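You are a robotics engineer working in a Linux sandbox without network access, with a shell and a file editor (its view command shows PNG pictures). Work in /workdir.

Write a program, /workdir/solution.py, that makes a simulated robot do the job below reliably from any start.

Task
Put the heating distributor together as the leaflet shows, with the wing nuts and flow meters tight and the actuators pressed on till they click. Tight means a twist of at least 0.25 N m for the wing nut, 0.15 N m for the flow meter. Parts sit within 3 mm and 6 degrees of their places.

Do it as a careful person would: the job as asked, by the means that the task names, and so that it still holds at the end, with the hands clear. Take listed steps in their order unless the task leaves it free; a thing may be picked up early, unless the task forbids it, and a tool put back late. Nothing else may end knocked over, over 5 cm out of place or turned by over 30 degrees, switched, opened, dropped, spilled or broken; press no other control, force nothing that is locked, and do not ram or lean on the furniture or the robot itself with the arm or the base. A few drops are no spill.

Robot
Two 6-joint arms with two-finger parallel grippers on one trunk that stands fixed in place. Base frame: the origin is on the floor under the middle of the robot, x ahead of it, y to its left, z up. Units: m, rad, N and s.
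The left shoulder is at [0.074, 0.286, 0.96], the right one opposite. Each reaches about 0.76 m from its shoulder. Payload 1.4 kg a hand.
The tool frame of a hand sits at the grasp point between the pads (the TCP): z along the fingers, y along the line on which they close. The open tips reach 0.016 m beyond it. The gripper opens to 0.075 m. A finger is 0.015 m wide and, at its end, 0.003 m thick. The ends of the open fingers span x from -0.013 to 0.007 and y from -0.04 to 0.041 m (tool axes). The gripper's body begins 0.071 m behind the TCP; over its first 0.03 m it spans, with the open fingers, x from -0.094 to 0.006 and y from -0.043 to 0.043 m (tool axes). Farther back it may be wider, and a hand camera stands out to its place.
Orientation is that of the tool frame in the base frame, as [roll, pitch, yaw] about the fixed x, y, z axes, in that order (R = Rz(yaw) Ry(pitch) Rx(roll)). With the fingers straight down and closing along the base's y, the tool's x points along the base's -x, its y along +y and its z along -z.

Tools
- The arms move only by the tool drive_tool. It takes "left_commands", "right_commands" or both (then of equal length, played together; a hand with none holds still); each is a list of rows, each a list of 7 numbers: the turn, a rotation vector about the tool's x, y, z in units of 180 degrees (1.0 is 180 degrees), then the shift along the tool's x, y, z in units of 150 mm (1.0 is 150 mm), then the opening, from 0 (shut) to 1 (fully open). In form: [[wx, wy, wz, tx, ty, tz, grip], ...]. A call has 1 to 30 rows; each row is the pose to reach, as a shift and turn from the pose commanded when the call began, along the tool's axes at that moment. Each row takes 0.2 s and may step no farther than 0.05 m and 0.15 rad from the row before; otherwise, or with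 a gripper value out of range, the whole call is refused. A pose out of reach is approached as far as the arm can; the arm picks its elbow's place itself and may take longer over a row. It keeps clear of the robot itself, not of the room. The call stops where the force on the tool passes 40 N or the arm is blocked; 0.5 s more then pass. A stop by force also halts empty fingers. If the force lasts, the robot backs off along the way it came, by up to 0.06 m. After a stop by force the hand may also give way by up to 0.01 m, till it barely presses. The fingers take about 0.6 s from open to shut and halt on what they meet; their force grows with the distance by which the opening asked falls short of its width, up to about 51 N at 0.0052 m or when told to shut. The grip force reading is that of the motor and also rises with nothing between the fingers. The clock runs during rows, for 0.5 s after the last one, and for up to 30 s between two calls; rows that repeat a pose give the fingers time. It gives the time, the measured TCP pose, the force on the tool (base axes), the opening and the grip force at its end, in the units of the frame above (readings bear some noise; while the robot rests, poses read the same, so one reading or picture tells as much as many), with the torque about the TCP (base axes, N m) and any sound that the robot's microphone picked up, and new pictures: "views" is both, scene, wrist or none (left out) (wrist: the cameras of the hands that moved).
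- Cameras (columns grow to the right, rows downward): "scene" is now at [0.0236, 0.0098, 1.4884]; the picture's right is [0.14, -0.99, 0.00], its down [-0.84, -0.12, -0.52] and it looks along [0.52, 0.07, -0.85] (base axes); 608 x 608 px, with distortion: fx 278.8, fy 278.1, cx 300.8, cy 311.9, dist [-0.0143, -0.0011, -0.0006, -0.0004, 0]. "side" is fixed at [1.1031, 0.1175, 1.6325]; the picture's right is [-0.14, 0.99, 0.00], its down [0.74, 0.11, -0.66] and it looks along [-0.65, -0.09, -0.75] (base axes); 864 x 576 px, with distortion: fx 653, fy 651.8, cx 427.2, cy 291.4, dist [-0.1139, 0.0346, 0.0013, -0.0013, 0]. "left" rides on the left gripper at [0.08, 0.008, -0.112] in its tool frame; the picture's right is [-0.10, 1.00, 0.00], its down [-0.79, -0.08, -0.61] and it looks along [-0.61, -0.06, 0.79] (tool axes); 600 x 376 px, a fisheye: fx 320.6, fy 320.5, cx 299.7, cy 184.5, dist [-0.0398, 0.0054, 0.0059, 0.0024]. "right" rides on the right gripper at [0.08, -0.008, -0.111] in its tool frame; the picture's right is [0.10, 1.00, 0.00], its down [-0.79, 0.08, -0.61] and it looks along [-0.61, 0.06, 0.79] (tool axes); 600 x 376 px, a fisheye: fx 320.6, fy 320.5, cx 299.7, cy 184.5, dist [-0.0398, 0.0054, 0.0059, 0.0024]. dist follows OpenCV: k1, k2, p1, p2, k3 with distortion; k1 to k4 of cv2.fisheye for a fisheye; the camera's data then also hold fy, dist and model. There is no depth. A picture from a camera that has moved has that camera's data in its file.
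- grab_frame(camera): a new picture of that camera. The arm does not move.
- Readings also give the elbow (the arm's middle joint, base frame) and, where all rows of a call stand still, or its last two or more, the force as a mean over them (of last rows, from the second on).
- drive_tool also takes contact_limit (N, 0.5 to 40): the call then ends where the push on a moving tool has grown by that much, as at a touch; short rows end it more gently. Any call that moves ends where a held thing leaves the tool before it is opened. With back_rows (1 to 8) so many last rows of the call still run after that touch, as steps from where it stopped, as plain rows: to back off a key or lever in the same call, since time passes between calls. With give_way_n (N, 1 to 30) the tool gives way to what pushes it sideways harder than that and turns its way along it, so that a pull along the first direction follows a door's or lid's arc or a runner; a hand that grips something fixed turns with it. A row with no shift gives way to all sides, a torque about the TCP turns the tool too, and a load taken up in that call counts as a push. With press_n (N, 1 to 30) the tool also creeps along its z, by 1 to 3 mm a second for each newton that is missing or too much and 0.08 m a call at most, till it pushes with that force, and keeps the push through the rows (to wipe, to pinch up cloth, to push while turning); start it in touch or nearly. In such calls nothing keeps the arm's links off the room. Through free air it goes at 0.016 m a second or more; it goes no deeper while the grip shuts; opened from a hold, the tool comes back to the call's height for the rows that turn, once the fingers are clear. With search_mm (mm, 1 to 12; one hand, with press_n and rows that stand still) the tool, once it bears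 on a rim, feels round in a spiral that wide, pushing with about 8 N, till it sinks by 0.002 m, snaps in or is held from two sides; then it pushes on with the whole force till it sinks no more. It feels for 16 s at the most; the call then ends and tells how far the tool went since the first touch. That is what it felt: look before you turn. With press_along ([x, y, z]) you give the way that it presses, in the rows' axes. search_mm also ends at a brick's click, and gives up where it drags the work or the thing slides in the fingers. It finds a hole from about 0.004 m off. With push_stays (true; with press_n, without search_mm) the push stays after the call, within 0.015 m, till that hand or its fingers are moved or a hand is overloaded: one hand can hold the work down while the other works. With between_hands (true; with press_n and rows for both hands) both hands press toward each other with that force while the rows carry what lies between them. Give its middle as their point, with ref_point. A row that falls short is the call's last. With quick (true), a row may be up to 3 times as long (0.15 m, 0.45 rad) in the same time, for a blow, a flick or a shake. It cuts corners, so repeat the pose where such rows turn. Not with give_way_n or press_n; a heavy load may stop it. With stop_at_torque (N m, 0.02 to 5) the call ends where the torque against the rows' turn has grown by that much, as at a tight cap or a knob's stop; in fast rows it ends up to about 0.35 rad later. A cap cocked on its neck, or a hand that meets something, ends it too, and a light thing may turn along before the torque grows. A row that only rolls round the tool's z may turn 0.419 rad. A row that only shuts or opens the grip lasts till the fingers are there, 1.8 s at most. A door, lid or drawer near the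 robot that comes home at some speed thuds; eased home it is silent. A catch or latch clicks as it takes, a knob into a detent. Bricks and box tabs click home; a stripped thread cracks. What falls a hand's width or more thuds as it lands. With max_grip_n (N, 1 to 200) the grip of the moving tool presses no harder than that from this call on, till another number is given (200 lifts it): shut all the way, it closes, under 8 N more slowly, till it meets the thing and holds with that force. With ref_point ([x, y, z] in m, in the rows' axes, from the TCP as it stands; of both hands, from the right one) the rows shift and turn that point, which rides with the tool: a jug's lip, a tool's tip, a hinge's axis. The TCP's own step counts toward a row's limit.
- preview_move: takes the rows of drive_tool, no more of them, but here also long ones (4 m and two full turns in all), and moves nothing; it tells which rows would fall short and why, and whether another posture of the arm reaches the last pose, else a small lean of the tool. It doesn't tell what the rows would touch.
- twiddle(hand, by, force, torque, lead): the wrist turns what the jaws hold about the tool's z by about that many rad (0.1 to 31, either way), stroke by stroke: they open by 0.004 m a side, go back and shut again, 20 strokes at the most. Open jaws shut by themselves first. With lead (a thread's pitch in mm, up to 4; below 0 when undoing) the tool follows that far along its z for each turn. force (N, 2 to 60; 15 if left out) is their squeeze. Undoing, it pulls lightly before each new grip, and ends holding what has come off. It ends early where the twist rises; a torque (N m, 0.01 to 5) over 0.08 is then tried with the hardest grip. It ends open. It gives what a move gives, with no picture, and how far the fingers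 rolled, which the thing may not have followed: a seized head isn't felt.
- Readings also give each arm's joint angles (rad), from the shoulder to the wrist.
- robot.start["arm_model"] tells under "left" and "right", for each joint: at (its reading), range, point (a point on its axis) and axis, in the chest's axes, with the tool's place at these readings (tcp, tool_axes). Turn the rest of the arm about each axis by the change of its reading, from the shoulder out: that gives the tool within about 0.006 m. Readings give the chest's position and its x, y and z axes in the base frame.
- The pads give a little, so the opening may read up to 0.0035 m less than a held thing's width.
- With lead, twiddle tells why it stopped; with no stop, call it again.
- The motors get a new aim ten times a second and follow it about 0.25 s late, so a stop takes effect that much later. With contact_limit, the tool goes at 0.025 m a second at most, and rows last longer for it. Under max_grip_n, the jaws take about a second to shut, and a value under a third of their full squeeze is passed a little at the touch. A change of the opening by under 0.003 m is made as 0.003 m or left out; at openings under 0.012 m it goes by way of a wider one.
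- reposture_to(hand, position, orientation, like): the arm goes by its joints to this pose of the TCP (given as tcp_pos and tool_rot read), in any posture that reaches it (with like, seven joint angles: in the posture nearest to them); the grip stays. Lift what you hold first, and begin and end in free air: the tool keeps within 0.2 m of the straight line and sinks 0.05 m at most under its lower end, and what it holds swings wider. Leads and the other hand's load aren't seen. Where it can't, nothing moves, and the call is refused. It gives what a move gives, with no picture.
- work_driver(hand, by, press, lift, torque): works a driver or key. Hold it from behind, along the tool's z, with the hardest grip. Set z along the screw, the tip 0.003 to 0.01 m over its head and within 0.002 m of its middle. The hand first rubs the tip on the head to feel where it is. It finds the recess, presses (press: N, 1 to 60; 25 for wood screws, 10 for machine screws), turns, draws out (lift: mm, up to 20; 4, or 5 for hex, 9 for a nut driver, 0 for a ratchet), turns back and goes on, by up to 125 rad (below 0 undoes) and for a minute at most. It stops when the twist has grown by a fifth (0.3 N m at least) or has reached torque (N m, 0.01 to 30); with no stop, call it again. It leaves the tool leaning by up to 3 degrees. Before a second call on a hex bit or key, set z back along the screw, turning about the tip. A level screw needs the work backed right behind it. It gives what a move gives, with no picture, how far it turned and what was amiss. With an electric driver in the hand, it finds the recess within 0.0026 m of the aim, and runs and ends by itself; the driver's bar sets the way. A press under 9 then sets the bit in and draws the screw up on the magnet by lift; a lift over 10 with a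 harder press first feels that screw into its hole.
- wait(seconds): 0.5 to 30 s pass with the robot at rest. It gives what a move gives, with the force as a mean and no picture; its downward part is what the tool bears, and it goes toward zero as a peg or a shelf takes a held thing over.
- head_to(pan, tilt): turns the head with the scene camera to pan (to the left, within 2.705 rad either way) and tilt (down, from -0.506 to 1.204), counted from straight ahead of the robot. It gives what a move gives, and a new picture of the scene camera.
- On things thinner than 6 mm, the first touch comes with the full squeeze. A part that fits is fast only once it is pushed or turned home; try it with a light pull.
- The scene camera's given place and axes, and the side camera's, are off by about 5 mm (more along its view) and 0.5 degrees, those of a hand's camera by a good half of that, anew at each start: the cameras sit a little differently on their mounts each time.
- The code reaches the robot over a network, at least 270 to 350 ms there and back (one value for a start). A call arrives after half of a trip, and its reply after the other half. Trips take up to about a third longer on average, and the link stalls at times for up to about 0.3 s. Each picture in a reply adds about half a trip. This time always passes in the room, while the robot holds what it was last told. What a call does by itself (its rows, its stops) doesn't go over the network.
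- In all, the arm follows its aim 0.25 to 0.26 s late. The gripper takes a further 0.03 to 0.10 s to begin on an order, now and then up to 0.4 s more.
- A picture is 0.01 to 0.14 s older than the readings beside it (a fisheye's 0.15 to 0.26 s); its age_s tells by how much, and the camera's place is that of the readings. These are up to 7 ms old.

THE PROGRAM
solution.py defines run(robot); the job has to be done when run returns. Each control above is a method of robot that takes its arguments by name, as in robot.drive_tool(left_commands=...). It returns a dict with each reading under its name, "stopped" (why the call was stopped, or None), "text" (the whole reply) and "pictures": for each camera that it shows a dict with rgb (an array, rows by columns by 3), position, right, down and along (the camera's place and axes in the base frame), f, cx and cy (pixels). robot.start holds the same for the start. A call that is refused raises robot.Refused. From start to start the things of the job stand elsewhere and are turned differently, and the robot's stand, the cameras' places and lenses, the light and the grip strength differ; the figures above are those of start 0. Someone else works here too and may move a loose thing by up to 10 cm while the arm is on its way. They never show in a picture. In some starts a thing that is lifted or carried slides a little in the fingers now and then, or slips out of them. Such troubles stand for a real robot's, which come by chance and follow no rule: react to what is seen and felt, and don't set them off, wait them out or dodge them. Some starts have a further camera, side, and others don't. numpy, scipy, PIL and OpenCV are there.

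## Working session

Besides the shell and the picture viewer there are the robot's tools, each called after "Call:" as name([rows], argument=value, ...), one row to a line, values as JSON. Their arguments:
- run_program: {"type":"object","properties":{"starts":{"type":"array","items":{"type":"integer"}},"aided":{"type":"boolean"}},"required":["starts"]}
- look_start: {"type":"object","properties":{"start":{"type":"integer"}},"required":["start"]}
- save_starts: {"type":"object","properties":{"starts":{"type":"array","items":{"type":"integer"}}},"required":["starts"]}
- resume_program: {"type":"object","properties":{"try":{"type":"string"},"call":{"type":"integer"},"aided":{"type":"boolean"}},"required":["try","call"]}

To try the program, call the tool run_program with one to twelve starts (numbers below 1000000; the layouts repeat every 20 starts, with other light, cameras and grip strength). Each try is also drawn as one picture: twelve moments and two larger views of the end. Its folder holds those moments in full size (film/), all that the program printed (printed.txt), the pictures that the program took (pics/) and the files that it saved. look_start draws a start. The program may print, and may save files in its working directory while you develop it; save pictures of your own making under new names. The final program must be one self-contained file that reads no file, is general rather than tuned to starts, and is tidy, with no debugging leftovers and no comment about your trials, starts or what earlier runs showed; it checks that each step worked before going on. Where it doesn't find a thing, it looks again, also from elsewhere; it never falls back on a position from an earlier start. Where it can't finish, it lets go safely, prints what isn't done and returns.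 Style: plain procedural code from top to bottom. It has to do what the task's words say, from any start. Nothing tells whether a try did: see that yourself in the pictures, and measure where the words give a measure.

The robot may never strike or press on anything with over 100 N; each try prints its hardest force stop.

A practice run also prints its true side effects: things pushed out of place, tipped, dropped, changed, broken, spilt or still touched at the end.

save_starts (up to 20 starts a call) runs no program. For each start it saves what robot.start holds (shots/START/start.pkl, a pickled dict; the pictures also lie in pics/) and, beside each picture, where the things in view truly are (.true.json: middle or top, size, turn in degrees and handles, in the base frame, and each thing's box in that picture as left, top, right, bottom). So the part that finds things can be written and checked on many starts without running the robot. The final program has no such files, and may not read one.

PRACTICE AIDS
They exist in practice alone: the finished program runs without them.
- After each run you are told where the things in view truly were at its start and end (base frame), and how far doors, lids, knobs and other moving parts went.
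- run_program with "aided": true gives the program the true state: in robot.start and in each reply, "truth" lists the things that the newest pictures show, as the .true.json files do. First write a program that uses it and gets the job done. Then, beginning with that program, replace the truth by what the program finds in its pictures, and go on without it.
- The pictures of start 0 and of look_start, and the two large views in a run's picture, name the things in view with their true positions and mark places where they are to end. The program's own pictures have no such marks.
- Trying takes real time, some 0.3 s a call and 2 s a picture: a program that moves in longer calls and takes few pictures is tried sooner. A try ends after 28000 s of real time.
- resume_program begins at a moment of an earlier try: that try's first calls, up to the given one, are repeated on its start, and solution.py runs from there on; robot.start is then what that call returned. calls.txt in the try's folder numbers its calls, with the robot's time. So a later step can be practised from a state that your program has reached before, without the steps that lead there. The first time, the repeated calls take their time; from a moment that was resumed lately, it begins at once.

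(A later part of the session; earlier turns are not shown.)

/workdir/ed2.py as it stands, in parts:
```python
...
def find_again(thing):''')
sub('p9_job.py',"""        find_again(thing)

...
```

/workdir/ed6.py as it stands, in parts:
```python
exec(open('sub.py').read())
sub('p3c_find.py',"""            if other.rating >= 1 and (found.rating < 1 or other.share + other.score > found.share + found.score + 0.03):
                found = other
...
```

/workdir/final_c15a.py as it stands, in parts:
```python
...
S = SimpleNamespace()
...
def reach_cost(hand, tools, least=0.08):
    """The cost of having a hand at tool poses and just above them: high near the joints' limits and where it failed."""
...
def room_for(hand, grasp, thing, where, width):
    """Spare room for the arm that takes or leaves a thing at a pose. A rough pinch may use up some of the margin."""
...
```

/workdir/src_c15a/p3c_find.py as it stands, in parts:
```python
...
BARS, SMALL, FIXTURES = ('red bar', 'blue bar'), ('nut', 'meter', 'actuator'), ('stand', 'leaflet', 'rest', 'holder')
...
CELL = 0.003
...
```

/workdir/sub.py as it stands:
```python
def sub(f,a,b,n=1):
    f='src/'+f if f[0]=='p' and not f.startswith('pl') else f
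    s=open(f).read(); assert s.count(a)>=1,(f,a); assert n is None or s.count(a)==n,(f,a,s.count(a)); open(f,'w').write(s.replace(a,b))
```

```bash
cd /workdir; ls -l --time-style=full-iso runs/060_*/log.txt runs/060_*/film.png | awk '{print $7,$9}' | cut -c1-8,19- | tr '\n' ';'; echo; sed -n '462,706p' runs/060_start719/log.txt | grep -E "STROKE|SETBACK|stroke plan" | sed -E 's/STROKE nut//; s/twist/tw/; s/astray//' | cut -c1-150 | awk 'NR<=34 || NR%4==0' | head -80
```

```text
00:00:00 runs/060_start701/film.png;04:00:42 runs/060_start701/log.txt;00:00:00 runs/060_start704/film.png;04:06:04 runs/060_start704/log.txt;00:00:00 runs/060_start706/film.png;04:03:27 runs/060_start706/log.txt;00:00:00 runs/060_start707/film.png;04:19:57 runs/060_start707/log.txt;00:00:00 runs/060_start708/film.png;04:10:49 runs/060_start708/log.txt;00:00:00 runs/060_start710/film.png;04:05:11 runs/060_start710/log.txt;00:00:00 runs/060_start711/film.png;04:16:36 runs/060_start711/log.txt;00:00:00 runs/060_start712/film.png;04:03:39 runs/060_start712/log.txt;00:00:00 runs/060_start713/film.png;04:05:55 runs/060_start713/log.txt;00:00:00 runs/060_start714/film.png;04:04:23 runs/060_start714/log.txt;00:00:00 runs/060_start715/film.png;04:20:20 runs/060_start715/log.txt;00:00:00 runs/060_start719/film.png;04:32:25 runs/060_start719/log.txt;
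[687 t1607] stroke plan nut left 115.0 ['51', '40', '40', '40', '40', '40'] -7.8
[695 t1625]  0.0 23 0.0162 0.0155 tw 0.09 stiff 0 az -78.1  [-1.8 -1.7  2.1] 
[704 t1647]  180.0 12 0.0406 0.0409 tw 0.1 stiff 0 az -23.0  [-0.8  0.1 -2.4] 
[705 t1650]  180.0 23 0.0406 0.0406 tw 0.13 stiff 0 az -78.3  [ 0.2 -0.6  1.2] 
[714 t1673]  360.0 12 0.0165 0.0155 tw 0.1 stiff 0 az -23.299999999999997  [4.2 0.3 1.7] 
[715 t1677]  360.0 23 0.0165 0.0158 tw 0.12 stiff 0 az -77.8  [ 3.6 -1.9  4. ] 
[720 t1694]  540.0 12 0.0165 0.0155 tw 0.1 stiff 0 az -23.299999999999997  [3.5 0.1 1.1] 
[721 t1697]  540.0 23 0.0165 0.0158 tw 0.12 stiff 0 az -77.9  [ 2.9 -1.6  3.1] 
[731 t1720]  720.0 12 0.0406 0.0409 tw 0.1 stiff 0 az -23.400000000000006  [ 3.9 -0.4 -1.7] 
[732 t1724]  720.0 23 0.0406 0.0406 tw 0.19 stiff 0 az -77.7  [ 2.6 -1.1  1.5] 
[740 t1746]  900.0 12 0.0162 0.0155 tw 0.08 stiff 0 az -23.200000000000003  [0.6 0.1 1. ] 
[741 t1749]  900.0 23 0.0162 0.0155 tw 0.11 stiff 0 az -78.0  [-0.2 -1.6  3.1] 
[745 t1765]  1080.0 12 0.0162 0.0155 tw 0.11 stiff 0 az -23.099999999999994  [-1.8  0.1  2.1] 
[746 t1769]  1080.0 23 0.0162 0.0158 tw 0.1 stiff 0 az -78.1  [-2.6 -1.4  4. ] 
[751 t1785]  1260.0 12 0.0403 0.0403 tw 0.14 stiff 0 az -23.599999999999994  [ 4.2 -0.4  1. ] 
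[752 t1788]  1260.0 23 0.0403 0.0399 tw 0.14 stiff 0 az -78.5  [-3.5 -0.4  3.7] 
[756 t1804]  1440.0 12 0.0168 0.0155 tw 0.11 stiff 0 az -23.200000000000003  [-2.8 -0.  -0. ] 
[757 t1808]  1440.0 23 0.0168 0.0158 tw 0.08 stiff 0 az -78.0  [-3.3 -1.1  2.2] 
[765 t1829]  1620.0 12 0.0403 0.0399 tw 0.14 stiff 0 az -23.200000000000003  [ 5.8 -0.4  0.5] 
[766 t1833]  1620.0 23 0.0403 0.0389 tw 0.1 stiff 0 az -79.3  [-4.5 -0.1  2.9] 
[772 t1847] SETBACK the left arm does not get to its goal 
[773 t1849] stroke plan nut left 115.0 ['51', '40', '40', '40', '40', '40'] -7.8
[783 t1875]  1800.0 12 0.0168 0.0155 tw 0.15 stiff 0 az -23.5  [-1.9 -2.2  1.9] 
[784 t1879]  1800.0 23 0.0168 0.0158 tw 0.14 stiff 0 az -78.4  [-4.2 -2.4  4.7] 
[788 t1893]  1980.0 12 0.0399 0.0403 tw 0.11 stiff 0 az -23.400000000000006  [ 1.  -2.4  4.1] 
[789 t1897]  1980.0 23 0.0399 0.0393 tw 0.09 stiff 0 az -79.5  [-5.1 -1.6  6.4] 
[795 t1916]  2160.0 12 0.0155 0.004 tw 0.13 stiff 0 az -23.400000000000006  [-10.3  -2.    3.1] 
[802 t1929] SETBACK the left arm does not get to its goal 
[803 t1931] stroke plan nut left 115.0 ['54', '54', '54', '54', '48', '48'] -7.8
[810 t1953]  2340.0 12 0.0162 0.0155 tw 0.1 stiff 0 az -23.700000000000003  [-0.9 -1.7 -0.6] 
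[811 t1956]  2340.0 23 0.0162 0.0155 tw 0.13 stiff 0 az -78.6  [-1.9 -2.7  3.3] 
[815 t1972]  2520.0 12 0.0158 0.0155 tw 0.09 stiff 0 az -23.599999999999994  [-2.9 -2.   2. ] 
[816 t1976]  2520.0 23 0.0158 0.0158 tw 0.15 stiff 0 az -78.6  [-3.8 -2.6  5.2] 
[820 t1990]  2700.0 12 0.0403 0.0406 tw 0.11 stiff 0 az -23.400000000000006  [-0.1 -2.3  2.3] 
[825 t2009]  2880.0 12 0.0165 0.0162 tw 0.07 stiff 0 az -23.700000000000003  [-2.6 -1.8  1.6] 
[835 t2046]  3240.0 12 0.0403 0.0406 tw 0.08 stiff 0 az -23.299999999999997  [ 1.8 -2.4  2.6] 
[845 t2081]  3600.0 4 0.0149 0.0149 tw 0.11 stiff 1 az 16.700000000000003  [-1.9  0.2  0.3] 
[849 t2090]  3600.0 20 0.0149 0.0149 tw 0.39 stiff 1 az -62.2  [-2.4 -3.6  4.7] 
[856 t2109]  3780.0 12 0.0399 0.0152 tw 0.29 stiff 2 az -23.200000000000003  [ 1.9 -2.2 -1.4] 
[863 t2127]  3960.0 4 0.0403 0.0383 tw -0.03 stiff 3 az 17.0  [-2.2 -1.7  2.5] 
[869 t2140]  3960.0 20 0.0403 0.0149 tw 0.36 stiff 3 az -62.3  [-0.1 -3.8  2.5] 
[878 t2162]  4140.0 12 0.0403 0.0155 tw 0.32 stiff 4 az -23.200000000000003  [ 1.  -2.1 -0.4] 
[885 t2181]  4320.0 4 0.0399 0.0386 tw 0.22 stiff 5 az 17.599999999999994  [-0.6 -1.4  3.2] 
[891 t2194]  4320.0 20 0.0399 0.0155 tw 0.04 stiff 5 az -63.4  [-0.6 -3.9  2.9] 
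[898 t2213]  4500.0 12 0.0399 0.0155 tw 0.29 stiff 6 az -23.299999999999997  [ 0.9 -2.1 -0.5] 
[905 t2232]  4680.0 4 0.0399 0.0383 tw 0.01 stiff 7 az 17.400000000000006  [-1.6 -1.5  2.9] 
[911 t2245]  4680.0 20 0.0399 0.0149 tw 0.29 stiff 7 az -63.1  [-0.8 -3.8  3.2] 
[920 t2267]  4860.0 12 0.0399 0.0155 tw 0.3 stiff 8 az -23.299999999999997  [ 1.2 -2.3 -0.8] 
[927 t2286]  5040.0 4 0.0403 0.0383 tw -0.06 stiff 9 az 17.099999999999994  [-1.7 -1.4  2.7] 
[933 t2298]  5040.0 20 0.0403 0.0149 tw 0.37 stiff 9 az -62.5  [-0.8 -4.   3.2] 
[940 t2317]  5220.0 12 0.0399 0.0152 tw 0.36 stiff 10 az -23.200000000000003  [ 1.  -2.3 -1.3] 
[947 t2336]  5400.0 4 0.0403 0.0383 tw -0.01 stiff 11 az 16.900000000000006  [-2.8 -1.1  2.9] 
[953 t2348]  5400.0 20 0.0403 0.0149 tw 0.22 stiff 11 az -63.1  [-0.2 -3.9  2.2] 
[970 t2386]  5580.0 12 0.0403 0.0182 tw -0.11 stiff 0 az -24.400000000000006  [ 3.1 -0.4 -2.6] 
[979 t2408]  5760.0 4 0.0403 0.038 tw 0.0 stiff 2 az 17.200000000000003  [-1.8 -2.2  2.8] 
[983 t2417]  5760.0 20 0.0403 0.0149 tw 0.13 stiff 2 az -63.2  [-0.9 -2.8  3.6] 
[993 t2440]  5940.0 12 0.0403 0.0152 tw 0.33 stiff 3 az -23.400000000000006  [ 2.5 -1.9 -1.9] 
[1000 t2459]  6120.0 4 0.0399 0.0383 tw -0.02 stiff 4 az 17.299999999999997  [-3.3 -1.6  3.1] 
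[1006 t2471]  6120.0 20 0.0399 0.0149 tw 0.36 stiff 4 az -62.0  [ 0.2 -3.2  2.4] 
[1015 t2493]  6300.0 12 0.0403 0.0155 tw 0.3 stiff 5 az -23.5  [ 1.6 -1.8 -0.7] 
[1025 t2516]  6480.0 4 0.0396 0.0396 tw 0.59 stiff 6 az 18.700000000000003  [ 3.  -1.   3.5] 
[1031 t2529]  6480.0 20 0.0396 0.0158 tw 0.22 stiff 6 az -62.4  [ 1.  -3.   1.4] 
[1040 t2550]  6660.0 12 0.0403 0.0155 tw 0.31 stiff 7 az -23.5  [ 1.8 -1.8 -0.5] 
[1048 t2570]  6840.0 4 0.0399 0.0396 tw 0.31 stiff 8 az 18.299999999999997  [ 2.7 -0.9  2.1] 
[1054 t2582]  6840.0 20 0.0399 0.0149 tw 0.35 stiff 8 az -62.8  [-1.2 -3.1  2.3] 
[1065 t2607]  7020.0 12 0.0399 0.0152 tw 0.35 stiff 9 az -23.299999999999997  [ 2.5 -1.8 -3. ] 
[1072 t2626]  7200.0 4 0.0399 0.038 tw -0.05 stiff 10 az 16.900000000000006  [-3.4 -1.3  3.4] 
[1078 t2638]  7200.0 20 0.0399 0.0149 tw 0.39 stiff 10 az -62.5  [-0.8 -2.7  3.5] 
[1085 t2658]  7380.0 12 0.0403 0.0149 tw 0.34 stiff 11 az -23.299999999999997  [ 1.8 -1.6 -1.2] 
[1091 t2669] SETBACK the nut does not come tight 
[1105 t2702]  7560.0 20 0.0396 0.0158 tw 0.19 stiff 1 az -62.7  [ 0.3 -2.9  1.4] 
[1116 t2727]  7740.0 12 0.0403 0.0198 tw -0.03 stiff 2 az -24.400000000000006  [ 4.6  0.1 -4.7] 
[1124 t2746]  7920.0 4 0.0399 0.0399 tw 0.38 stiff 3 az 18.299999999999997  [ 2.4 -1.2  0.4] 
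```

```bash
cd /workdir; ls -ld --time-style=full-iso runs/060_start719 runs/060_start719/pics runs/060_start719/film runs/060_start719/calls.txt | awk '{print $7,$9}'; awk 'length>140{print FILENAME":"FNR": "$0}' final_c15a.py; grep -n -E "say\(|snap\(|checkpoint|truth|open\(|pickle|traceback|TODO" final_c15a.py | head; grep -n "#" final_c15a.py | grep -v -e '# -----' | cut -c1-170
```

```text
04:33:41.598796182 runs/060_start719
00:00:00.000000000 runs/060_start719/calls.txt
04:33:41.450796175 runs/060_start719/film
04:32:04.459648653 runs/060_start719/pics
final_c15a.py:906:     peaks = (clear == ndimage.maximum_filter(clear, int(3 * size / CELL))) & (clear > 0.003) & (S.table > (-0.05 if kind in BARS else 0.003))
final_c15a.py:2303:     ways = sum(grasp.cost < 2 and reach_cost(hand, where @ grasp.tool) < 1 and room_for(hand, grasp, thing, where, grasp.width + 0.018) > 0.004
98:# Joints: base yaw, shoulder, elbow, wrist pitch, wrist yaw, roll.
191:# A joint stops short of its aim by its friction and yields to loads, so the aims run ahead of the path.
524:# Mean and spread of log(R/G), log(B/G) and log(G) for each stuff, counted from the table's wood.
810:# For each kind: how many there are, the stuff and size of the patch that marks one, and how far off its middle may be.
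1432:# For each small part, lying and standing: how far up its axis it is held, how deep the fingertips go, and its width.
1435:# Points by which a part may be pinched just to move it, the best first.
2049:# For each kind: height of the fingertips over its seat, opening for the way back, least opening when it is held,
2050:# the angle that it takes to screw it home, the twist that shows it to be tight with some to spare,
2051:# and the squeeze while it runs free and at the end.
```

```bash
cd /workdir; python3 - <<'E'
exec(open('sub.py').read())
sub('p3c_find.py',"""    peaks = (clear == ndimage.maximum_filter(clear, int(3 * size / CELL))) & (clear > 0.003) & (S.table > (-0.05 if kind in BARS else 0.003))
""","""    peaks = (clear == ndimage.maximum_filter(clear, int(3 * size / CELL))) & (clear > 0.003)
    peaks &= S.table > (-0.05 if kind in BARS else 0.003)
""")
sub('p9_job.py',"""    ways = sum(grasp.cost < 2 and reach_cost(hand, where @ grasp.tool) < 1 and room_for(hand, grasp, thing, where, grasp.width + 0.018) > 0.004
""","""    ways = sum(grasp.cost < 2 and reach_cost(hand, where @ grasp.tool) < 1
               and room_for(hand, grasp, thing, where, grasp.width + 0.018) > 0.004
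""")
E
python3 final.py; cp solution.py final_c15b.py; diff final_c15a.py solution.py; OMP_NUM_THREADS=1 python3 -c "import solution; print('imports', callable(solution.run))"; diff <(python3 - <<'E'
import re
print(open('runs/060_start701/solution.py').read())
E
) solution.py | grep '^>' | head -20 | cut -c1-160
```

```text
undefined set()
unused set()
unused in fitting {'rest', 'play', 'pushes', 'seats', 'grip', 'base', 'entry', 'turns'}
2486 lines; longest 140 over 140: 0
906c906,907
<     peaks = (clear == ndimage.maximum_filter(clear, int(3 * size / CELL))) & (clear > 0.003) & (S.table > (-0.05 if kind in BARS else 0.003))
---
>     peaks = (clear == ndimage.maximum_filter(clear, int(3 * size / CELL))) & (clear > 0.003)
>     peaks &= S.table > (-0.05 if kind in BARS else 0.003)
2303c2304,2305
<     ways = sum(grasp.cost < 2 and reach_cost(hand, where @ grasp.tool) < 1 and room_for(hand, grasp, thing, where, grasp.width + 0.018) > 0.004
---
>     ways = sum(grasp.cost < 2 and reach_cost(hand, where @ grasp.tool) < 1
>                and room_for(hand, grasp, thing, where, grasp.width + 0.018) > 0.004
imports True
>     return SimpleNamespace(pose=where, share=hits / max(1, len(off)), hits=hits, spread=np.linalg.inv(information)[:6, :6])
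>     peaks = (clear == ndimage.maximum_filter(clear, int(3 * size / CELL))) & (clear > 0.003)
>     peaks &= S.table > (-0.05 if kind in BARS else 0.003)
> 
> 
>     ways = sum(grasp.cost < 2 and reach_cost(hand, where @ grasp.tool) < 1
>                and room_for(hand, grasp, thing, where, grasp.width + 0.018) > 0.004
```

```bash
cd /workdir; grep -n "SimpleNamespace(pose=where" runs/060_start701/solution.py | cut -c1-200; cat final.py | cut -c1-200 | head -30; diff runs/060_start701/solution.py solution.py | grep '^<' | grep -v -E "^< *(say|snap|checkpoint)\(" | cut -c1-110 | head -24
```

```text
691:    return SimpleNamespace(pose=where, share=hits / max(1, len(off)), hits=hits, spread=np.linalg.inv(information)[:6, :6], fat=step[6])
"""final.py [OUT]: tidy build, without the logging lines"""
import sys,glob,re,ast
src=''.join(open(f).read().strip('\n')+'\n\n\n' for f in sorted(glob.glob('src/p*.py'))).rstrip('\n')+'\n'
lines=[l for l in src.split('\n') if not re.match(r'\s*(say|snap|checkpoint)\(',l)]
src='\n'.join(lines).replace(', fat=step[6]','')
tree=ast.parse(src); open(sys.argv[1] if len(sys.argv)>1 else 'solution.py','w').write(src)
names=[n for n in ast.walk(tree) if isinstance(n,ast.Name)]
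loads={n.id for n in names if isinstance(n.ctx,ast.Load)}
import builtins
defined={n.id for n in names if isinstance(n.ctx,ast.Store)}|{n.name for n in ast.walk(tree) if isinstance(n,(ast.FunctionDef,ast.ClassDef,ast.ExceptHandler))}|{a.arg for a in ast.walk(tree) if isinst
print('undefined',loads-defined-set(dir(builtins)))
top={n.name for n in tree.body if isinstance(n,(ast.FunctionDef,ast.ClassDef))}|{t.id for n in tree.body if isinstance(n,ast.Assign) for x in n.targets for t in ast.walk(x) if isinstance(t,ast.Name)}|
print('unused',top-loads-{'run'})
for f in ast.walk(tree):
    if isinstance(f,ast.FunctionDef):
        ns=[n for n in ast.walk(f) if isinstance(n,ast.Name)]
        u=({n.id for n in ns if isinstance(n.ctx,ast.Store)}|{a.arg for a in f.args.args})-{n.id for n in ns if isinstance(n.ctx,ast.Load)}-{'_'}
        if u: print('unused in',f.name,u)
print(len(lines),'lines; longest',max(map(len,lines)),'over 140:',sum(len(l)>140 for l in lines))
<     return SimpleNamespace(pose=where, share=hits / max(1, len(off)), hits=hits, spread=np.linalg.inv(inform
<     peaks = (clear == ndimage.maximum_filter(clear, int(3 * size / CELL))) & (clear > 0.003) & (S.table > (-
< 
< 
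<     ways = sum(grasp.cost < 2 and reach_cost(hand, where @ grasp.tool) < 1 and room_for(hand, grasp, thing, 
< # ======================================================== development aids
< import pickle, base64, zlib, time, sys, traceback
< np.set_printoptions(precision=4,suppress=True,linewidth=170)
< LOGF=None
< def say(*a):
<     global LOGF
<     if LOGF is None: LOGF=open('log.txt','w')
<     print('[%d t%.0f]'%(CALLS[0],S.reply['time']),*a,file=LOGF); LOGF.flush()
< CALLS=[0]; VIEWS=[]
< class Spy:
<     def __init__(s,r): s.r=r; s.start=r.start; s.Refused=r.Refused
<     def __getattr__(s,n):
<         def f(**k):
<             out=getattr(s.r,n)(**k); CALLS[0]+=1
<             if n=='grab_frame':
<                 S.reply['truth']=out.get('truth')
< 
<             if out.get('stopped') or 'out of reach' in out.get('text','') or n in('twiddle',) or 'search_mm'
<             return out
```

Call:
run_program(starts=[815,816,817,818,819,820,821,822,823,824,825,826], aided=false)

```text
start 815: the program ran to its end; ended at 3348 s after 1277 calls; force stops 0; side effects: none; picture: runs/061_start815/film.png
truly, at the start (base frame, m): distributor stand middle [0.594, 0.155, 0.793], turned -107.0 degrees; red flow bar middle [0.508, 0.393, 0.788], turned -13.0 degrees; blue return bar middle [0.609, 0.513, 0.765], turned 16.0 degrees; clamp strap middle [0.397, 0.23, 0.747], turned 6.0 degrees; clamp strap middle [0.43, 0.015, 0.747], turned 0.0 degrees; wing nut middle [0.378, 0.047, 0.748], turned 76.0 degrees; wing nut middle [0.38, -0.202, 0.748], turned 153.0 degrees; flow meter middle [0.536, -0.059, 0.753], turned 58.0 degrees; valve actuator middle [0.443, -0.179, 0.76], turned 80.0 degrees; flow meter middle [0.493, -0.307, 0.753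], turned 30.0 degrees; valve actuator middle [0.403, -0.303, 0.76], turned 18.0 degrees; flow meter middle [0.383, -0.061, 0.753], turned 62.0 degrees; valve actuator middle [0.691, -0.183, 0.76], turned 130.0 degrees; thumb screw middle [0.45, -0.487, 0.762], turned -90.0 degrees; thumb screw middle [0.45, -0.445, 0.762], turned -90.0 degrees; thumb screw middle [0.45, -0.529, 0.762], turned -90.0 degrees
truly, at the end (base frame, m): distributor stand middle [0.594, 0.155, 0.793], turned -107.0 degrees; red flow bar middle [0.653, 0.155, 0.804], turned -107.0 degrees; blue return bar middle [0.547, 0.188, 0.804], turned -107.0 degrees; clamp strap middle [0.564, 0.055, 0.822], turned 73.0 degrees; clamp strap middle [0.626, 0.255, 0.822], turned 72.0 degrees; wing nut middle [0.563, 0.054, 0.841], turned 63.0 degrees; wing nut middle [0.626, 0.255, 0.841], turned -141.0 degrees; flow meter middle [0.663, 0.187, 0.857], turned 145.0 degrees; valve actuator middle [0.542, 0.172, 0.85], turned -147.0 degrees; flow meter middle [0.633, 0.091, 0.857], turned -148.0 degrees; valve actuator middle [0.557, 0.22, 0.85], turned -132.0 degrees; flow meter middle [0.648, 0.139, 0.857], turned -156.0 degrees; valve actuator middle [0.527, 0.124, 0.85], turned -147.0 degrees; thumb screw middle [0.45, -0.529, 0.762], turned -90.0 degrees; thumb screw middle [0.45, -0.571, 0.762], turned -90.0 degrees; thumb screw middle [0.45, -0.487, 0.762], turned -90.0 degrees
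Setback: the nut slipped from the fingers
Setback: the nut does not lie as expected
Setback: the nut slipped from the fingers
Setback: the actuator is not where it was

start 816: the program ran to its end; ended at 4241 s after 1767 calls; force stops 0; side effects: none; picture: runs/061_start816/film.png
truly, at the start (base frame, m): distributor stand middle [0.64, 0.13, 0.793], turned 84.0 degrees; red flow bar middle [0.526, 0.398, 0.788], turned -17.0 degrees; blue return bar middle [0.552, 0.482, 0.788], turned -17.0 degrees; clamp strap middle [0.401, 0.18, 0.747], turned 1.0 degrees; clamp strap middle [0.455, 0.037, 0.747], turned 3.0 degrees; wing nut middle [0.434, -0.194, 0.748], turned -4.0 degrees; wing nut middle [0.761, -0.217, 0.748], turned -93.0 degrees; flow meter middle [0.493, -0.326, 0.753], turned 137.0 degrees; valve actuator middle [0.433, -0.121, 0.76], turned 30.0 degrees; flow meter middle [0.51, 0.081, 0.753], turned 138.0 degrees; valve actuator middle [0.619, -0.206, 0.76], turned -84.0 degrees; flow meter middle [0.402, -0.265, 0.753], turned 161.0 degrees; valve actuator middle [0.437, -0.349, 0.76], turned -178.0 degrees; meter holder middle [0.545, -0.18, 0.751], turned -90.0 degrees; thumb screw middle [0.45, -0.445, 0.762], turned -90.0 degrees; bar rest middle [0.555, 0.435, 0.76], turned -17.0 degrees
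truly, at the end (base frame, m): distributor stand middle [0.64, 0.13, 0.793], turned 85.0 degrees; red flow bar middle [0.585, 0.119, 0.804], turned 84.0 degrees; blue return bar middle [0.693, 0.107, 0.804], turned 85.0 degrees; clamp strap middle [0.649, 0.234, 0.822], turned -96.0 degrees; clamp strap middle [0.631, 0.026, 0.822], turned 83.0 degrees; wing nut middle [0.65, 0.234, 0.841], turned 82.0 degrees; wing nut middle [0.63, 0.025, 0.841], turned -51.0 degrees; flow meter middle [0.581, 0.086, 0.857], turned -105.0 degrees; valve actuator middle [0.695, 0.124, 0.851], turned 149.0 degrees; flow meter middle [0.591, 0.186, 0.857], turned -162.0 degrees; valve actuator middle [0.7, 0.174, 0.851], turned 140.0 degrees; flow meter middle [0.586, 0.136, 0.857], turned -129.0 degrees; valve actuator middle [0.69, 0.074, 0.851], turned -157.0 degrees; thumb screw middle [0.45, -0.529, 0.762], turned -90.0 degrees; thumb screw middle [0.45, -0.571, 0.762], turned -90.0 degrees; thumb screw middle [0.45, -0.487, 0.762], turned -90.0 degrees
Setback: the strap is not where it was
Setback: the left arm cannot go straight to its goal
Setback: the left arm does not get to its goal
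Setback: the fingers missed the nut
Setback: the right arm does not get to its goal
Setback: the left arm does not get to its goal
Setback: the left arm does not get to its goal
Setback: the nut does not come tight
Setback: the nut does not come tight

start 817: the program ran to its end; ended at 2881 s after 1081 calls; force stops 0; side effects: none; picture: runs/061_start817/film.png
truly, at the start (base frame, m): distributor stand middle [0.525, 0.192, 0.793], turned -85.0 degrees; red flow bar middle [0.506, 0.453, 0.788], turned 10.0 degrees; blue return bar middle [0.491, 0.54, 0.788], turned 10.0 degrees; clamp strap middle [0.381, 0.269, 0.747], turned -5.0 degrees; clamp strap middle [0.38, 0.065, 0.747], turned 0.0 degrees; wing nut middle [0.386, -0.19, 0.748], turned 161.0 degrees; wing nut middle [0.378, -0.069, 0.748], turned 64.0 degrees; flow meter middle [0.319, 0.201, 0.753], turned -87.0 degrees; valve actuator middle [0.581, -0.217, 0.76], turned 33.0 degrees; flow meter middle [0.595, -0.14, 0.753], turned -132.0 degrees; valve actuator middle [0.478, -0.297, 0.76], turned -47.0 degrees; flow meter middle [0.669, -0.197, 0.753], turned 158.0 degrees; valve actuator middle [0.616, -0.306, 0.76], turned -175.0 degrees; thumb screw middle [0.4, -0.437, 0.762], turned -90.0 degrees; thumb screw middle [0.4, -0.479, 0.762], turned -90.0 degrees; thumb screw middle [0.4, -0.395, 0.762], turned -90.0 degrees
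truly, at the end (base frame, m): distributor stand middle [0.525, 0.192, 0.793], turned -85.0 degrees; red flow bar middle [0.579, 0.214, 0.804], turned -85.0 degrees; blue return bar middle [0.469, 0.203, 0.804], turned -84.0 degrees; clamp strap middle [0.515, 0.296, 0.822], turned 95.0 degrees; clamp strap middle [0.536, 0.088, 0.822], turned 95.0 degrees; wing nut middle [0.515, 0.297, 0.841], turned 75.0 degrees; wing nut middle [0.535, 0.088, 0.841], turned 79.0 degrees; flow meter middle [0.585, 0.147, 0.857], turned -145.0 degrees; valve actuator middle [0.471, 0.186, 0.85], turned -104.0 degrees; flow meter middle [0.58, 0.197, 0.857], turned 140.0 degrees; valve actuator middle [0.466, 0.236, 0.851], turned -36.0 degrees; flow meter middle [0.575, 0.247, 0.857], turned 97.0 degrees; valve actuator middle [0.476, 0.137, 0.85], turned -119.0 degrees; thumb screw middle [0.4, -0.521, 0.762], turned -90.0 degrees; thumb screw middle [0.4, -0.479, 0.762], turned -90.0 degrees; thumb screw middle [0.4, -0.437, 0.762], turned -90.0 degrees
Setback: the strap slipped from the fingers
Setback: the nut does not lie as expected
Setback: the actuator slipped from the fingers

start 818: the program ran to its end; ended at 3186 s after 1266 calls; force stops 0; side effects: none; picture: runs/061_start818/film.png
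truly, at the start (base frame, m): distributor stand middle [0.607, 0.336, 0.793], turned -101.0 degrees; red flow bar middle [0.582, 0.601, 0.788], turned -9.0 degrees; blue return bar middle [0.596, 0.688, 0.788], turned -9.0 degrees; clamp strap middle [0.396, 0.355, 0.747], turned -3.0 degrees; clamp strap middle [0.452, 0.391, 0.747], turned 177.0 degrees; wing nut middle [0.443, -0.142, 0.748], turned 72.0 degrees; wing nut middle [0.513, -0.111, 0.748], turned 81.0 degrees; flow meter middle [0.682, -0.091, 0.753], turned 135.0 degrees; valve actuator middle [0.399, 0.226, 0.76], turned -103.0 degrees; flow meter middle [0.448, 0.131, 0.753], turned -111.0 degrees; valve actuator middle [0.469, -0.031, 0.76], turned 144.0 degrees; flow meter middle [0.598, -0.09, 0.753], turned -159.0 degrees; valve actuator middle [0.428, 0.052, 0.76], turned 95.0 degrees; thumb screw middle [0.45, -0.371, 0.762], turned -90.0 degrees; thumb screw middle [0.45, -0.329, 0.762], turned -90.0 degrees; thumb screw middle [0.45, -0.287, 0.762], turned -90.0 degrees
truly, at the end (base frame, m): distributor stand middle [0.607, 0.336, 0.793], turned -101.0 degrees; red flow bar middle [0.664, 0.342, 0.804], turned -101.0 degrees; blue return bar middle [0.556, 0.364, 0.804], turned -100.0 degrees; clamp strap middle [0.587, 0.234, 0.822], turned -101.0 degrees; clamp strap middle [0.626, 0.44, 0.822], turned 79.0 degrees; wing nut middle [0.587, 0.233, 0.841], turned 120.0 degrees; wing nut middle [0.626, 0.439, 0.841], turned -55.0 degrees; flow meter middle [0.651, 0.277, 0.857], turned -152.0 degrees; valve actuator middle [0.562, 0.396, 0.851], turned 127.0 degrees; flow meter middle [0.67, 0.375, 0.857], turned -142.0 degrees; valve actuator middle [0.553, 0.347, 0.85], turned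 44.0 degrees; flow meter middle [0.661, 0.326, 0.857], turned -145.0 degrees; valve actuator middle [0.544, 0.298, 0.85], turned -130.0 degrees; cable entry plate middle [0.425, -0.555, 0.753], turned -90.0 degrees
Setback: the strap is not where it was
Setback: the nut slipped from the fingers
Setback: the actuator is not where it was

start 819: the program ran to its end; ended at 4569 s after 1842 calls; force stops 1, the hardest at 57 N; side effects: none; picture: runs/061_start819/film.png
truly, at the start (base frame, m): distributor stand middle [0.59, 0.11, 0.793], turned -90.0 degrees; red flow bar middle [0.557, 0.362, 0.788], turned 0.0 degrees; blue return bar middle [0.525, 0.486, 0.782], turned 160.0 degrees; clamp strap middle [0.443, 0.194, 0.747], turned 17.0 degrees; clamp strap middle [0.395, -0.012, 0.747], turned 6.0 degrees; wing nut middle [0.394, -0.131, 0.748], turned 179.0 degrees; wing nut middle [0.433, -0.264, 0.748], turned 108.0 degrees; flow meter middle [0.686, -0.113, 0.753], turned 7.0 degrees; valve actuator middle [0.758, -0.243, 0.76], turned 119.0 degrees; flow meter middle [0.457, -0.102, 0.753], turned 110.0 degrees; valve actuator middle [0.416, -0.193, 0.76], turned -151.0 degrees; flow meter middle [0.725, 0.049, 0.753], turned -121.0 degrees; valve actuator middle [0.539, -0.36, 0.76], turned -8.0 degrees; meter holder middle [0.545, -0.18, 0.751], turned -90.0 degrees; bar rest middle [0.574, 0.406, 0.76], turned 0.0 degrees; thumb screw middle [0.45, -0.445, 0.762], turned -90.0 degrees
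truly, at the end (base frame, m): distributor stand middle [0.59, 0.109, 0.793], turned -90.0 degrees; red flow bar middle [0.645, 0.125, 0.804], turned -90.0 degrees; blue return bar middle [0.536, 0.127, 0.804], turned -90.0 degrees; clamp strap middle [0.59, 0.005, 0.822], turned -92.0 degrees; clamp strap middle [0.591, 0.214, 0.822], turned 89.0 degrees; wing nut middle [0.591, 0.214, 0.841], turned -156.0 degrees; wing nut middle [0.59, 0.004, 0.841], turned 72.0 degrees; flow meter middle [0.645, 0.108, 0.857], turned 116.0 degrees; valve actuator middle [0.535, 0.11, 0.85], turned 34.0 degrees; flow meter middle [0.646, 0.158, 0.857], turned -89.0 degrees; valve actuator middle [0.536, 0.16, 0.85], turned -114.0 degrees; flow meter middle [0.645, 0.058, 0.857], turned 123.0 degrees; valve actuator middle [0.535, 0.06, 0.85], turned -125.0 degrees; thumb screw middle [0.45, -0.529, 0.762], turned -90.0 degrees; thumb screw middle [0.45, -0.571, 0.762], turned -90.0 degrees; thumb screw middle [0.45, -0.487, 0.762], turned -90.0 degrees
Setback: the right arm does not get to its goal
Setback: the fingers missed the meter
Setback: the left arm does not get to its goal
Setback: the nut does not come tight
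Setback: the nut does not come tight
Setback: the nut does not come tight
Setback: the left arm does not get to its goal

start 820: the program ran to its end; ended at 2996 s after 1191 calls; force stops 0; side effects: none; picture: runs/061_start820/film.png
truly, at the start (base frame, m): distributor stand middle [0.54, 0.06, 0.793], turned -90.0 degrees; red flow bar middle [0.467, 0.347, 0.788], turned -16.0 degrees; blue return bar middle [0.49, 0.432, 0.788], turned -16.0 degrees; clamp strap middle [0.463, 0.238, 0.747], turned 89.0 degrees; clamp strap middle [0.398, 0.023, 0.747], turned 5.0 degrees; wing nut middle [0.347, 0.095, 0.748], turned -109.0 degrees; wing nut middle [0.361, -0.138, 0.748], turned 151.0 degrees; flow meter middle [0.573, -0.131, 0.753], turned -30.0 degrees; valve actuator middle [0.661, -0.176, 0.76], turned 120.0 degrees; flow meter middle [0.349, -0.281, 0.753], turned 47.0 degrees; valve actuator middle [0.559, -0.384, 0.76], turned -74.0 degrees; flow meter middle [0.435, -0.116, 0.753], turned 13.0 degrees; valve actuator middle [0.743, -0.305, 0.76], turned 66.0 degrees; meter holder middle [0.495, -0.23, 0.751], turned -90.0 degrees; bar rest middle [0.495, 0.385, 0.76], turned -16.0 degrees; thumb screw middle [0.4, -0.495, 0.762], turned -90.0 degrees
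truly, at the end (base frame, m): distributor stand middle [0.54, 0.06, 0.793], turned -90.0 degrees; red flow bar middle [0.596, 0.077, 0.804], turned -90.0 degrees; blue return bar middle [0.486, 0.077, 0.804], turned -90.0 degrees; clamp strap middle [0.541, 0.164, 0.822], turned 91.0 degrees; clamp strap middle [0.541, -0.044, 0.822], turned -90.0 degrees; wing nut middle [0.54, 0.165, 0.841], turned 55.0 degrees; wing nut middle [0.54, -0.045, 0.841], turned 73.0 degrees; flow meter middle [0.595, 0.01, 0.857], turned 170.0 degrees; valve actuator middle [0.486, 0.01, 0.85], turned 141.0 degrees; flow meter middle [0.595, 0.06, 0.857], turned -140.0 degrees; valve actuator middle [0.486, 0.11, 0.85], turned 166.0 degrees; flow meter middle [0.596, 0.11, 0.857], turned -154.0 degrees; valve actuator middle [0.486, 0.06, 0.85], turned 149.0 degrees; thumb screw middle [0.4, -0.537, 0.762], turned -90.0 degrees; thumb screw middle [0.4, -0.495, 0.762], turned -90.0 degrees; thumb screw middle [0.4, -0.579, 0.762], turned -90.0 degrees
Setback: the nut is not where it was

start 821: the program ran to its end; ended at 2965 s after 1125 calls; force stops 0; side effects: none; picture: runs/061_start821/film.png
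truly, at the start (base frame, m): distributor stand middle [0.506, 0.002, 0.793], turned 98.0 degrees; red flow bar middle [0.44, 0.266, 0.788], turned 13.0 degrees; blue return bar middle [0.42, 0.352, 0.788], turned 13.0 degrees; clamp strap middle [0.341, 0.109, 0.747], turned 8.0 degrees; clamp strap middle [0.313, -0.132, 0.747], turned 168.0 degrees; wing nut middle [0.306, -0.266, 0.748], turned 21.0 degrees; wing nut middle [0.351, -0.002, 0.748], turned -17.0 degrees; flow meter middle [0.519, -0.41, 0.753], turned 127.0 degrees; valve actuator middle [0.53, -0.237, 0.76], turned -68.0 degrees; flow meter middle [0.489, -0.342, 0.753], turned 81.0 degrees; valve actuator middle [0.313, -0.335, 0.76], turned 135.0 degrees; flow meter middle [0.361, -0.425, 0.753], turned 47.0 degrees; valve actuator middle [0.68, -0.329, 0.76], turned 3.0 degrees; thumb screw middle [0.35, -0.545, 0.762], turned -90.0 degrees; thumb screw middle [0.35, -0.587, 0.762], turned -90.0 degrees; thumb screw middle [0.35, -0.629, 0.762], turned -90.0 degrees
truly, at the end (base frame, m): distributor stand middle [0.507, 0.002, 0.793], turned 98.0 degrees; red flow bar middle [0.455, -0.023, 0.804], turned 98.0 degrees; blue return bar middle [0.564, -0.007, 0.804], turned 98.0 degrees; clamp strap middle [0.521, -0.102, 0.822], turned -81.0 degrees; clamp strap middle [0.493, 0.106, 0.822], turned -82.0 degrees; wing nut middle [0.521, -0.102, 0.841], turned 155.0 degrees; wing nut middle [0.492, 0.106, 0.841], turned -110.0 degrees; flow meter middle [0.446, 0.043, 0.857], turned 144.0 degrees; valve actuator middle [0.561, 0.01, 0.851], turned -61.0 degrees; flow meter middle [0.459, -0.056, 0.857], turned -124.0 degrees; valve actuator middle [0.568, -0.04, 0.851], turned -134.0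 degrees; flow meter middle [0.453, -0.006, 0.857], turned -161.0 degrees; valve actuator middle [0.555, 0.059, 0.851], turned 66.0 degrees; thumb screw middle [0.35, -0.545, 0.762], turned -90.0 degrees; thumb screw middle [0.35, -0.587, 0.762], turned -90.0 degrees; thumb screw middle [0.35, -0.629, 0.762], turned -90.0 degrees
Setback: the nut slipped from the fingers
Setback: the nut is not where it was

start 822: the program ran to its end; ended at 3274 s after 1287 calls; force stops 1, the hardest at 40 N; side effects: none; picture: runs/061_start822/film.png
truly, at the start (base frame, m): distributor stand middle [0.55, 0.205, 0.793], turned 98.0 degrees; red flow bar middle [0.502, 0.423, 0.788], turned -10.0 degrees; blue return bar middle [0.517, 0.51, 0.788], turned -10.0 degrees; clamp strap middle [0.361, 0.241, 0.747], turned -161.0 degrees; clamp strap middle [0.405, 0.064, 0.747], turned 1.0 degrees; wing nut middle [0.626, -0.022, 0.748], turned -179.0 degrees; wing nut middle [0.553, -0.285, 0.748], turned 41.0 degrees; flow meter middle [0.359, 0.001, 0.753], turned 20.0 degrees; valve actuator middle [0.409, -0.22, 0.76], turned 16.0 degrees; flow meter middle [0.364, -0.258, 0.753], turned -100.0 degrees; valve actuator middle [0.571, -0.113, 0.76], turned 25.0 degrees; flow meter middle [0.325, -0.071, 0.753], turned 171.0 degrees; valve actuator middle [0.684, -0.138, 0.76], turned 60.0 degrees; meter holder middle [0.495, -0.13, 0.751], turned -90.0 degrees; thumb screw middle [0.4, -0.395, 0.762], turned -90.0 degrees; bar rest middle [0.526, 0.464, 0.76], turned -10.0 degrees
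truly, at the end (base frame, m): distributor stand middle [0.545, 0.203, 0.793], turned 100.0 degrees; red flow bar middle [0.494, 0.176, 0.804], turned 100.0 degrees; blue return bar middle [0.602, 0.195, 0.804], turned 100.0 degrees; clamp strap middle [0.527, 0.306, 0.822], turned -80.0 degrees; clamp strap middle [0.564, 0.099, 0.822], turned 100.0 degrees; wing nut middle [0.563, 0.099, 0.841], turned 78.0 degrees; wing nut middle [0.526, 0.306, 0.841], turned 61.0 degrees; flow meter middle [0.482, 0.242, 0.857], turned 67.0 degrees; valve actuator middle [0.608, 0.163, 0.85], turned -31.0 degrees; flow meter middle [0.5, 0.143, 0.857], turned -112.0 degrees; valve actuator middle [0.599, 0.212, 0.85], turned 148.0 degrees; flow meter middle [0.491, 0.192, 0.857], turned 134.0 degrees; valve actuator middle [0.59, 0.261, 0.85], turned 126.0 degrees; thumb screw middle [0.4, -0.521, 0.762], turned -90.0 degrees; thumb screw middle [0.4, -0.479, 0.762], turned -90.0 degrees; thumb screw middle [0.4, -0.437, 0.762], turned -90.0 degrees
Setback: the left arm does not get to its goal
Setback: the fingers missed the nut

start 823: the program ran to its end; ended at 3176 s after 1179 calls; force stops 0; side effects: none; picture: runs/061_start823/film.png
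truly, at the start (base frame, m): distributor stand middle [0.501, 0.206, 0.793], turned -95.0 degrees; red flow bar middle [0.504, 0.489, 0.788], turned -6.0 degrees; blue return bar middle [0.512, 0.576, 0.788], turned -6.0 degrees; clamp strap middle [0.311, 0.328, 0.747], turned 0.0 degrees; clamp strap middle [0.318, 0.123, 0.747], turned 14.0 degrees; wing nut middle [0.361, -0.117, 0.748], turned 90.0 degrees; wing nut middle [0.309, -0.204, 0.748], turned -174.0 degrees; flow meter middle [0.62, 0.01, 0.753], turned -172.0 degrees; valve actuator middle [0.7, -0.149, 0.76], turned -124.0 degrees; flow meter middle [0.61, -0.121, 0.753], turned -19.0 degrees; valve actuator middle [0.52, -0.232, 0.76], turned -53.0 degrees; flow meter middle [0.333, -0.007, 0.753], turned 63.0 degrees; valve actuator middle [0.426, -0.228, 0.76], turned 126.0 degrees; meter holder middle [0.445, -0.08, 0.751], turned -90.0 degrees; thumb screw middle [0.35, -0.345, 0.762], turned -90.0 degrees; thumb screw middle [0.35, -0.387, 0.762], turned -90.0 degrees
truly, at the end (base frame, m): distributor stand middle [0.501, 0.206, 0.793], turned -95.0 degrees; red flow bar middle [0.557, 0.219, 0.804], turned -95.0 degrees; blue return bar middle [0.448, 0.227, 0.804], turned -95.0 degrees; clamp strap middle [0.51, 0.31, 0.822], turned -95.0 degrees; clamp strap middle [0.492, 0.102, 0.822], turned 85.0 degrees; wing nut middle [0.492, 0.101, 0.841], turned 32.0 degrees; wing nut middle [0.511, 0.311, 0.841], turned 176.0 degrees; flow meter middle [0.551, 0.152, 0.857], turned -114.0 degrees; valve actuator middle [0.441, 0.16, 0.85], turned -117.0 degrees; flow meter middle [0.556, 0.202, 0.857], turned -160.0 degrees; valve actuator middle [0.451, 0.26, 0.85], turned -3.0 degrees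; flow meter middle [0.56, 0.252, 0.857], turned -114.0 degrees; valve actuator middle [0.446, 0.21, 0.85], turned -99.0 degrees; thumb screw middle [0.35, -0.471, 0.762], turned -90.0 degrees; blanking plug middle [0.35, -0.527, 0.748], turned -90.0 degrees; thumb screw middle [0.35, -0.429, 0.762], turned -90.0 degrees
Setback: the nut is not where it was
Setback: the nut does not lie as expected
Setback: the nut does not go into its seat
Setback: the meter slipped from the fingers
Setback: the right arm does not get to its goal

start 824: the program ran to its end; ended at 3631 s after 1425 calls; force stops 0; side effects: none; picture: runs/061_start824/film.png
truly, at the start (base frame, m): distributor stand middle [0.562, 0.156, 0.793], turned 180.0 degrees; red flow bar middle [0.469, 0.441, 0.788], turned 11.0 degrees; blue return bar middle [0.453, 0.528, 0.788], turned 11.0 degrees; clamp strap middle [0.367, 0.215, 0.747], turned -174.0 degrees; clamp strap middle [0.419, -0.094, 0.747], turned 170.0 degrees; wing nut middle [0.42, -0.227, 0.748], turned -80.0 degrees; wing nut middle [0.363, -0.238, 0.748], turned 113.0 degrees; flow meter middle [0.349, 0.096, 0.753], turned 5.0 degrees; valve actuator middle [0.477, -0.306, 0.76], turned -104.0 degrees; flow meter middle [0.676, 0.017, 0.753], turned 114.0 degrees; valve actuator middle [0.634, -0.177, 0.76], turned -22.0 degrees; flow meter middle [0.662, -0.031, 0.753], turned 9.0 degrees; valve actuator middle [0.575, -0.022, 0.76], turned 178.0 degrees; meter holder middle [0.495, -0.13, 0.751], turned -90.0 degrees; bar rest middle [0.478, 0.488, 0.76], turned 11.0 degrees; thumb screw middle [0.4, -0.395, 0.762], turned -90.0 degrees
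truly, at the end (base frame, m): distributor stand middle [0.562, 0.156, 0.793], turned 180.0 degrees; red flow bar middle [0.579, 0.101, 0.804], turned 179.0 degrees; blue return bar middle [0.58, 0.211, 0.804], turned 180.0 degrees; clamp strap middle [0.458, 0.158, 0.822], turned 179.0 degrees; clamp strap middle [0.667, 0.154, 0.822], turned -1.0 degrees; wing nut middle [0.457, 0.157, 0.841], turned 135.0 degrees; wing nut middle [0.667, 0.155, 0.841], turned -94.0 degrees; flow meter middle [0.612, 0.101, 0.857], turned -124.0 degrees; valve actuator middle [0.613, 0.211, 0.851], turned 112.0 degrees; flow meter middle [0.512, 0.102, 0.857], turned -35.0 degrees; valve actuator middle [0.563, 0.211, 0.851], turned -137.0 degrees; flow meter middle [0.562, 0.101, 0.857], turned -148.0 degrees; valve actuator middle [0.513, 0.212, 0.851], turned 100.0 degrees; thumb screw middle [0.4, -0.521, 0.762], turned -90.0 degrees; thumb screw middle [0.4, -0.479, 0.762], turned -90.0 degrees; thumb screw middle [0.4, -0.437, 0.762], turned -90.0 degrees
Setback: the strap does not go into its seat
Setback: the nut slipped from the fingers
Setback: the nut slipped from the fingers
Setback: the fingers missed the nut

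start 825: the program ran to its end; ended at 3144 s after 1143 calls; force stops 0; side effects: none; picture: runs/061_start825/film.png
truly, at the start (base frame, m): distributor stand middle [0.44, 0.36, 0.793], turned -90.0 degrees; red flow bar middle [0.427, 0.666, 0.788], turned 1.0 degrees; blue return bar middle [0.425, 0.754, 0.788], turned 1.0 degrees; clamp strap middle [0.46, 0.557, 0.747], turned 105.0 degrees; clamp strap middle [0.249, 0.259, 0.747], turned 7.0 degrees; wing nut middle [0.474, 0.187, 0.748], turned 38.0 degrees; wing nut middle [0.461, -0.073, 0.748], turned 108.0 degrees; flow meter middle [0.234, 0.421, 0.753], turned -122.0 degrees; valve actuator middle [0.483, 0.108, 0.76], turned 54.0 degrees; flow meter middle [0.323, 0.08, 0.753], turned 175.0 degrees; valve actuator middle [0.231, 0.123, 0.76], turned -45.0 degrees; flow meter middle [0.233, -0.012, 0.753], turned -145.0 degrees; valve actuator middle [0.585, 0.067, 0.76], turned 93.0 degrees; meter holder middle [0.368, 0.067, 0.751], turned -102.0 degrees; thumb screw middle [0.3, -0.195, 0.762], turned -90.0 degrees; thumb screw middle [0.3, -0.237, 0.762], turned -90.0 degrees
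truly, at the end (base frame, m): distributor stand middle [0.44, 0.36, 0.793], turned -90.0 degrees; red flow bar middle [0.495, 0.378, 0.804], turned -90.0 degrees; blue return bar middle [0.385, 0.378, 0.804], turned -90.0 degrees; clamp strap middle [0.441, 0.465, 0.822], turned 90.0 degrees; clamp strap middle [0.44, 0.256, 0.822], turned 90.0 degrees; wing nut middle [0.44, 0.255, 0.841], turned 29.0 degrees; wing nut middle [0.44, 0.465, 0.841], turned -142.0 degrees; flow meter middle [0.495, 0.361, 0.857], turned 164.0 degrees; valve actuator middle [0.385, 0.361, 0.85], turned 130.0 degrees; flow meter middle [0.495, 0.311, 0.857], turned -76.0 degrees; valve actuator middle [0.385, 0.311, 0.85], turned 117.0 degrees; flow meter middle [0.496, 0.411, 0.857], turned 107.0 degrees; valve actuator middle [0.386, 0.411, 0.85], turned 117.0 degrees; cable entry plate middle [0.275, -0.505, 0.753], turned -90.0 degrees; cable entry plate middle [0.325, -0.505, 0.753], turned -90.0 degrees; comb busbar middle [0.321, -0.645, 0.748], turned -90.0 degrees
Setback: the nut slipped from the fingers

start 826: the program ran to its end; ended at 2930 s after 1117 calls; force stops 0; side effects: none; picture: runs/061_start826/film.png
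truly, at the start (base frame, m): distributor stand middle [0.536, 0.224, 0.793], turned -86.0 degrees; red flow bar middle [0.43, 0.492, 0.788], turned -6.0 degrees; blue return bar middle [0.439, 0.579, 0.788], turned -6.0 degrees; clamp strap middle [0.348, 0.205, 0.747], turned -175.0 degrees; clamp strap middle [0.286, -0.069, 0.747], turned 165.0 degrees; wing nut middle [0.324, -0.21, 0.748], turned 127.0 degrees; wing nut middle [0.294, 0.172, 0.748], turned -27.0 degrees; flow meter middle [0.264, 0.017, 0.753], turned 145.0 degrees; valve actuator middle [0.608, -0.032, 0.76], turned 84.0 degrees; flow meter middle [0.597, 0.029, 0.753], turned 34.0 degrees; valve actuator middle [0.337, 0.081, 0.76], turned -18.0 degrees; flow meter middle [0.489, -0.039, 0.753], turned 35.0 degrees; valve actuator middle [0.601, -0.157, 0.76], turned -83.0 degrees; thumb screw middle [0.35, -0.387, 0.762], turned -90.0 degrees; thumb screw middle [0.35, -0.429, 0.762], turned -90.0 degrees; thumb screw middle [0.35, -0.345, 0.762], turned -90.0 degrees
truly, at the end (base frame, m): distributor stand middle [0.536, 0.224, 0.793], turned -86.0 degrees; red flow bar middle [0.59, 0.246, 0.804], turned -86.0 degrees; blue return bar middle [0.481, 0.238, 0.804], turned -86.0 degrees; clamp strap middle [0.529, 0.33, 0.822], turned -86.0 degrees; clamp strap middle [0.544, 0.121, 0.822], turned -85.0 degrees; wing nut middle [0.544, 0.12, 0.841], turned -55.0 degrees; wing nut middle [0.529, 0.329, 0.841], turned 81.0 degrees; flow meter middle [0.595, 0.179, 0.857], turned -172.0 degrees; valve actuator middle [0.485, 0.171, 0.851], turned 19.0 degrees; flow meter middle [0.587, 0.279, 0.857], turned -165.0 degrees; valve actuator middle [0.478, 0.271, 0.85], turned -97.0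 degrees; flow meter middle [0.591, 0.229, 0.857], turned -148.0 degrees; valve actuator middle [0.482, 0.221, 0.851], turned -124.0 degrees; thumb screw middle [0.35, -0.471, 0.762], turned -90.0 degrees; blanking plug middle [0.35, -0.527, 0.748], turned -90.0 degrees; cable entry plate middle [0.325, -0.655, 0.753], turned -90.0 degrees
Setback: the nut is not where it was
Setback: the nut is not where it was
```

```bash
cd /workdir; cmp solution.py final_c15b.py && cmp solution.py runs/061_start815/solution.py && echo same; ls runs/061_start819; head -5 runs/061_start819/calls.txt | cut -c1-300; grep -n -i -E "force|blocked" runs/061_start819/calls.txt runs/061_start822/calls.txt | cut -c1-260 | head; grep -c -E "Not done|Stopped|not parked" runs/061_*/printed.txt
```

```text
same
calls.txt
film
film.png
pics
printed.txt
solution.py
1 0.9 s reposture_to
2 2.0 s reposture_to
3 5.8 s drive_tool
4 12.3 s drive_tool
5 13.7 s head_to
runs/061_start815/printed.txt:0
runs/061_start816/printed.txt:0
runs/061_start817/printed.txt:0
runs/061_start818/printed.txt:0
runs/061_start819/printed.txt:0
runs/061_start820/printed.txt:0
runs/061_start821/printed.txt:0
runs/061_start822/printed.txt:0
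runs/061_start823/printed.txt:0
runs/061_start824/printed.txt:0
runs/061_start825/printed.txt:0
runs/061_start826/printed.txt:0
```

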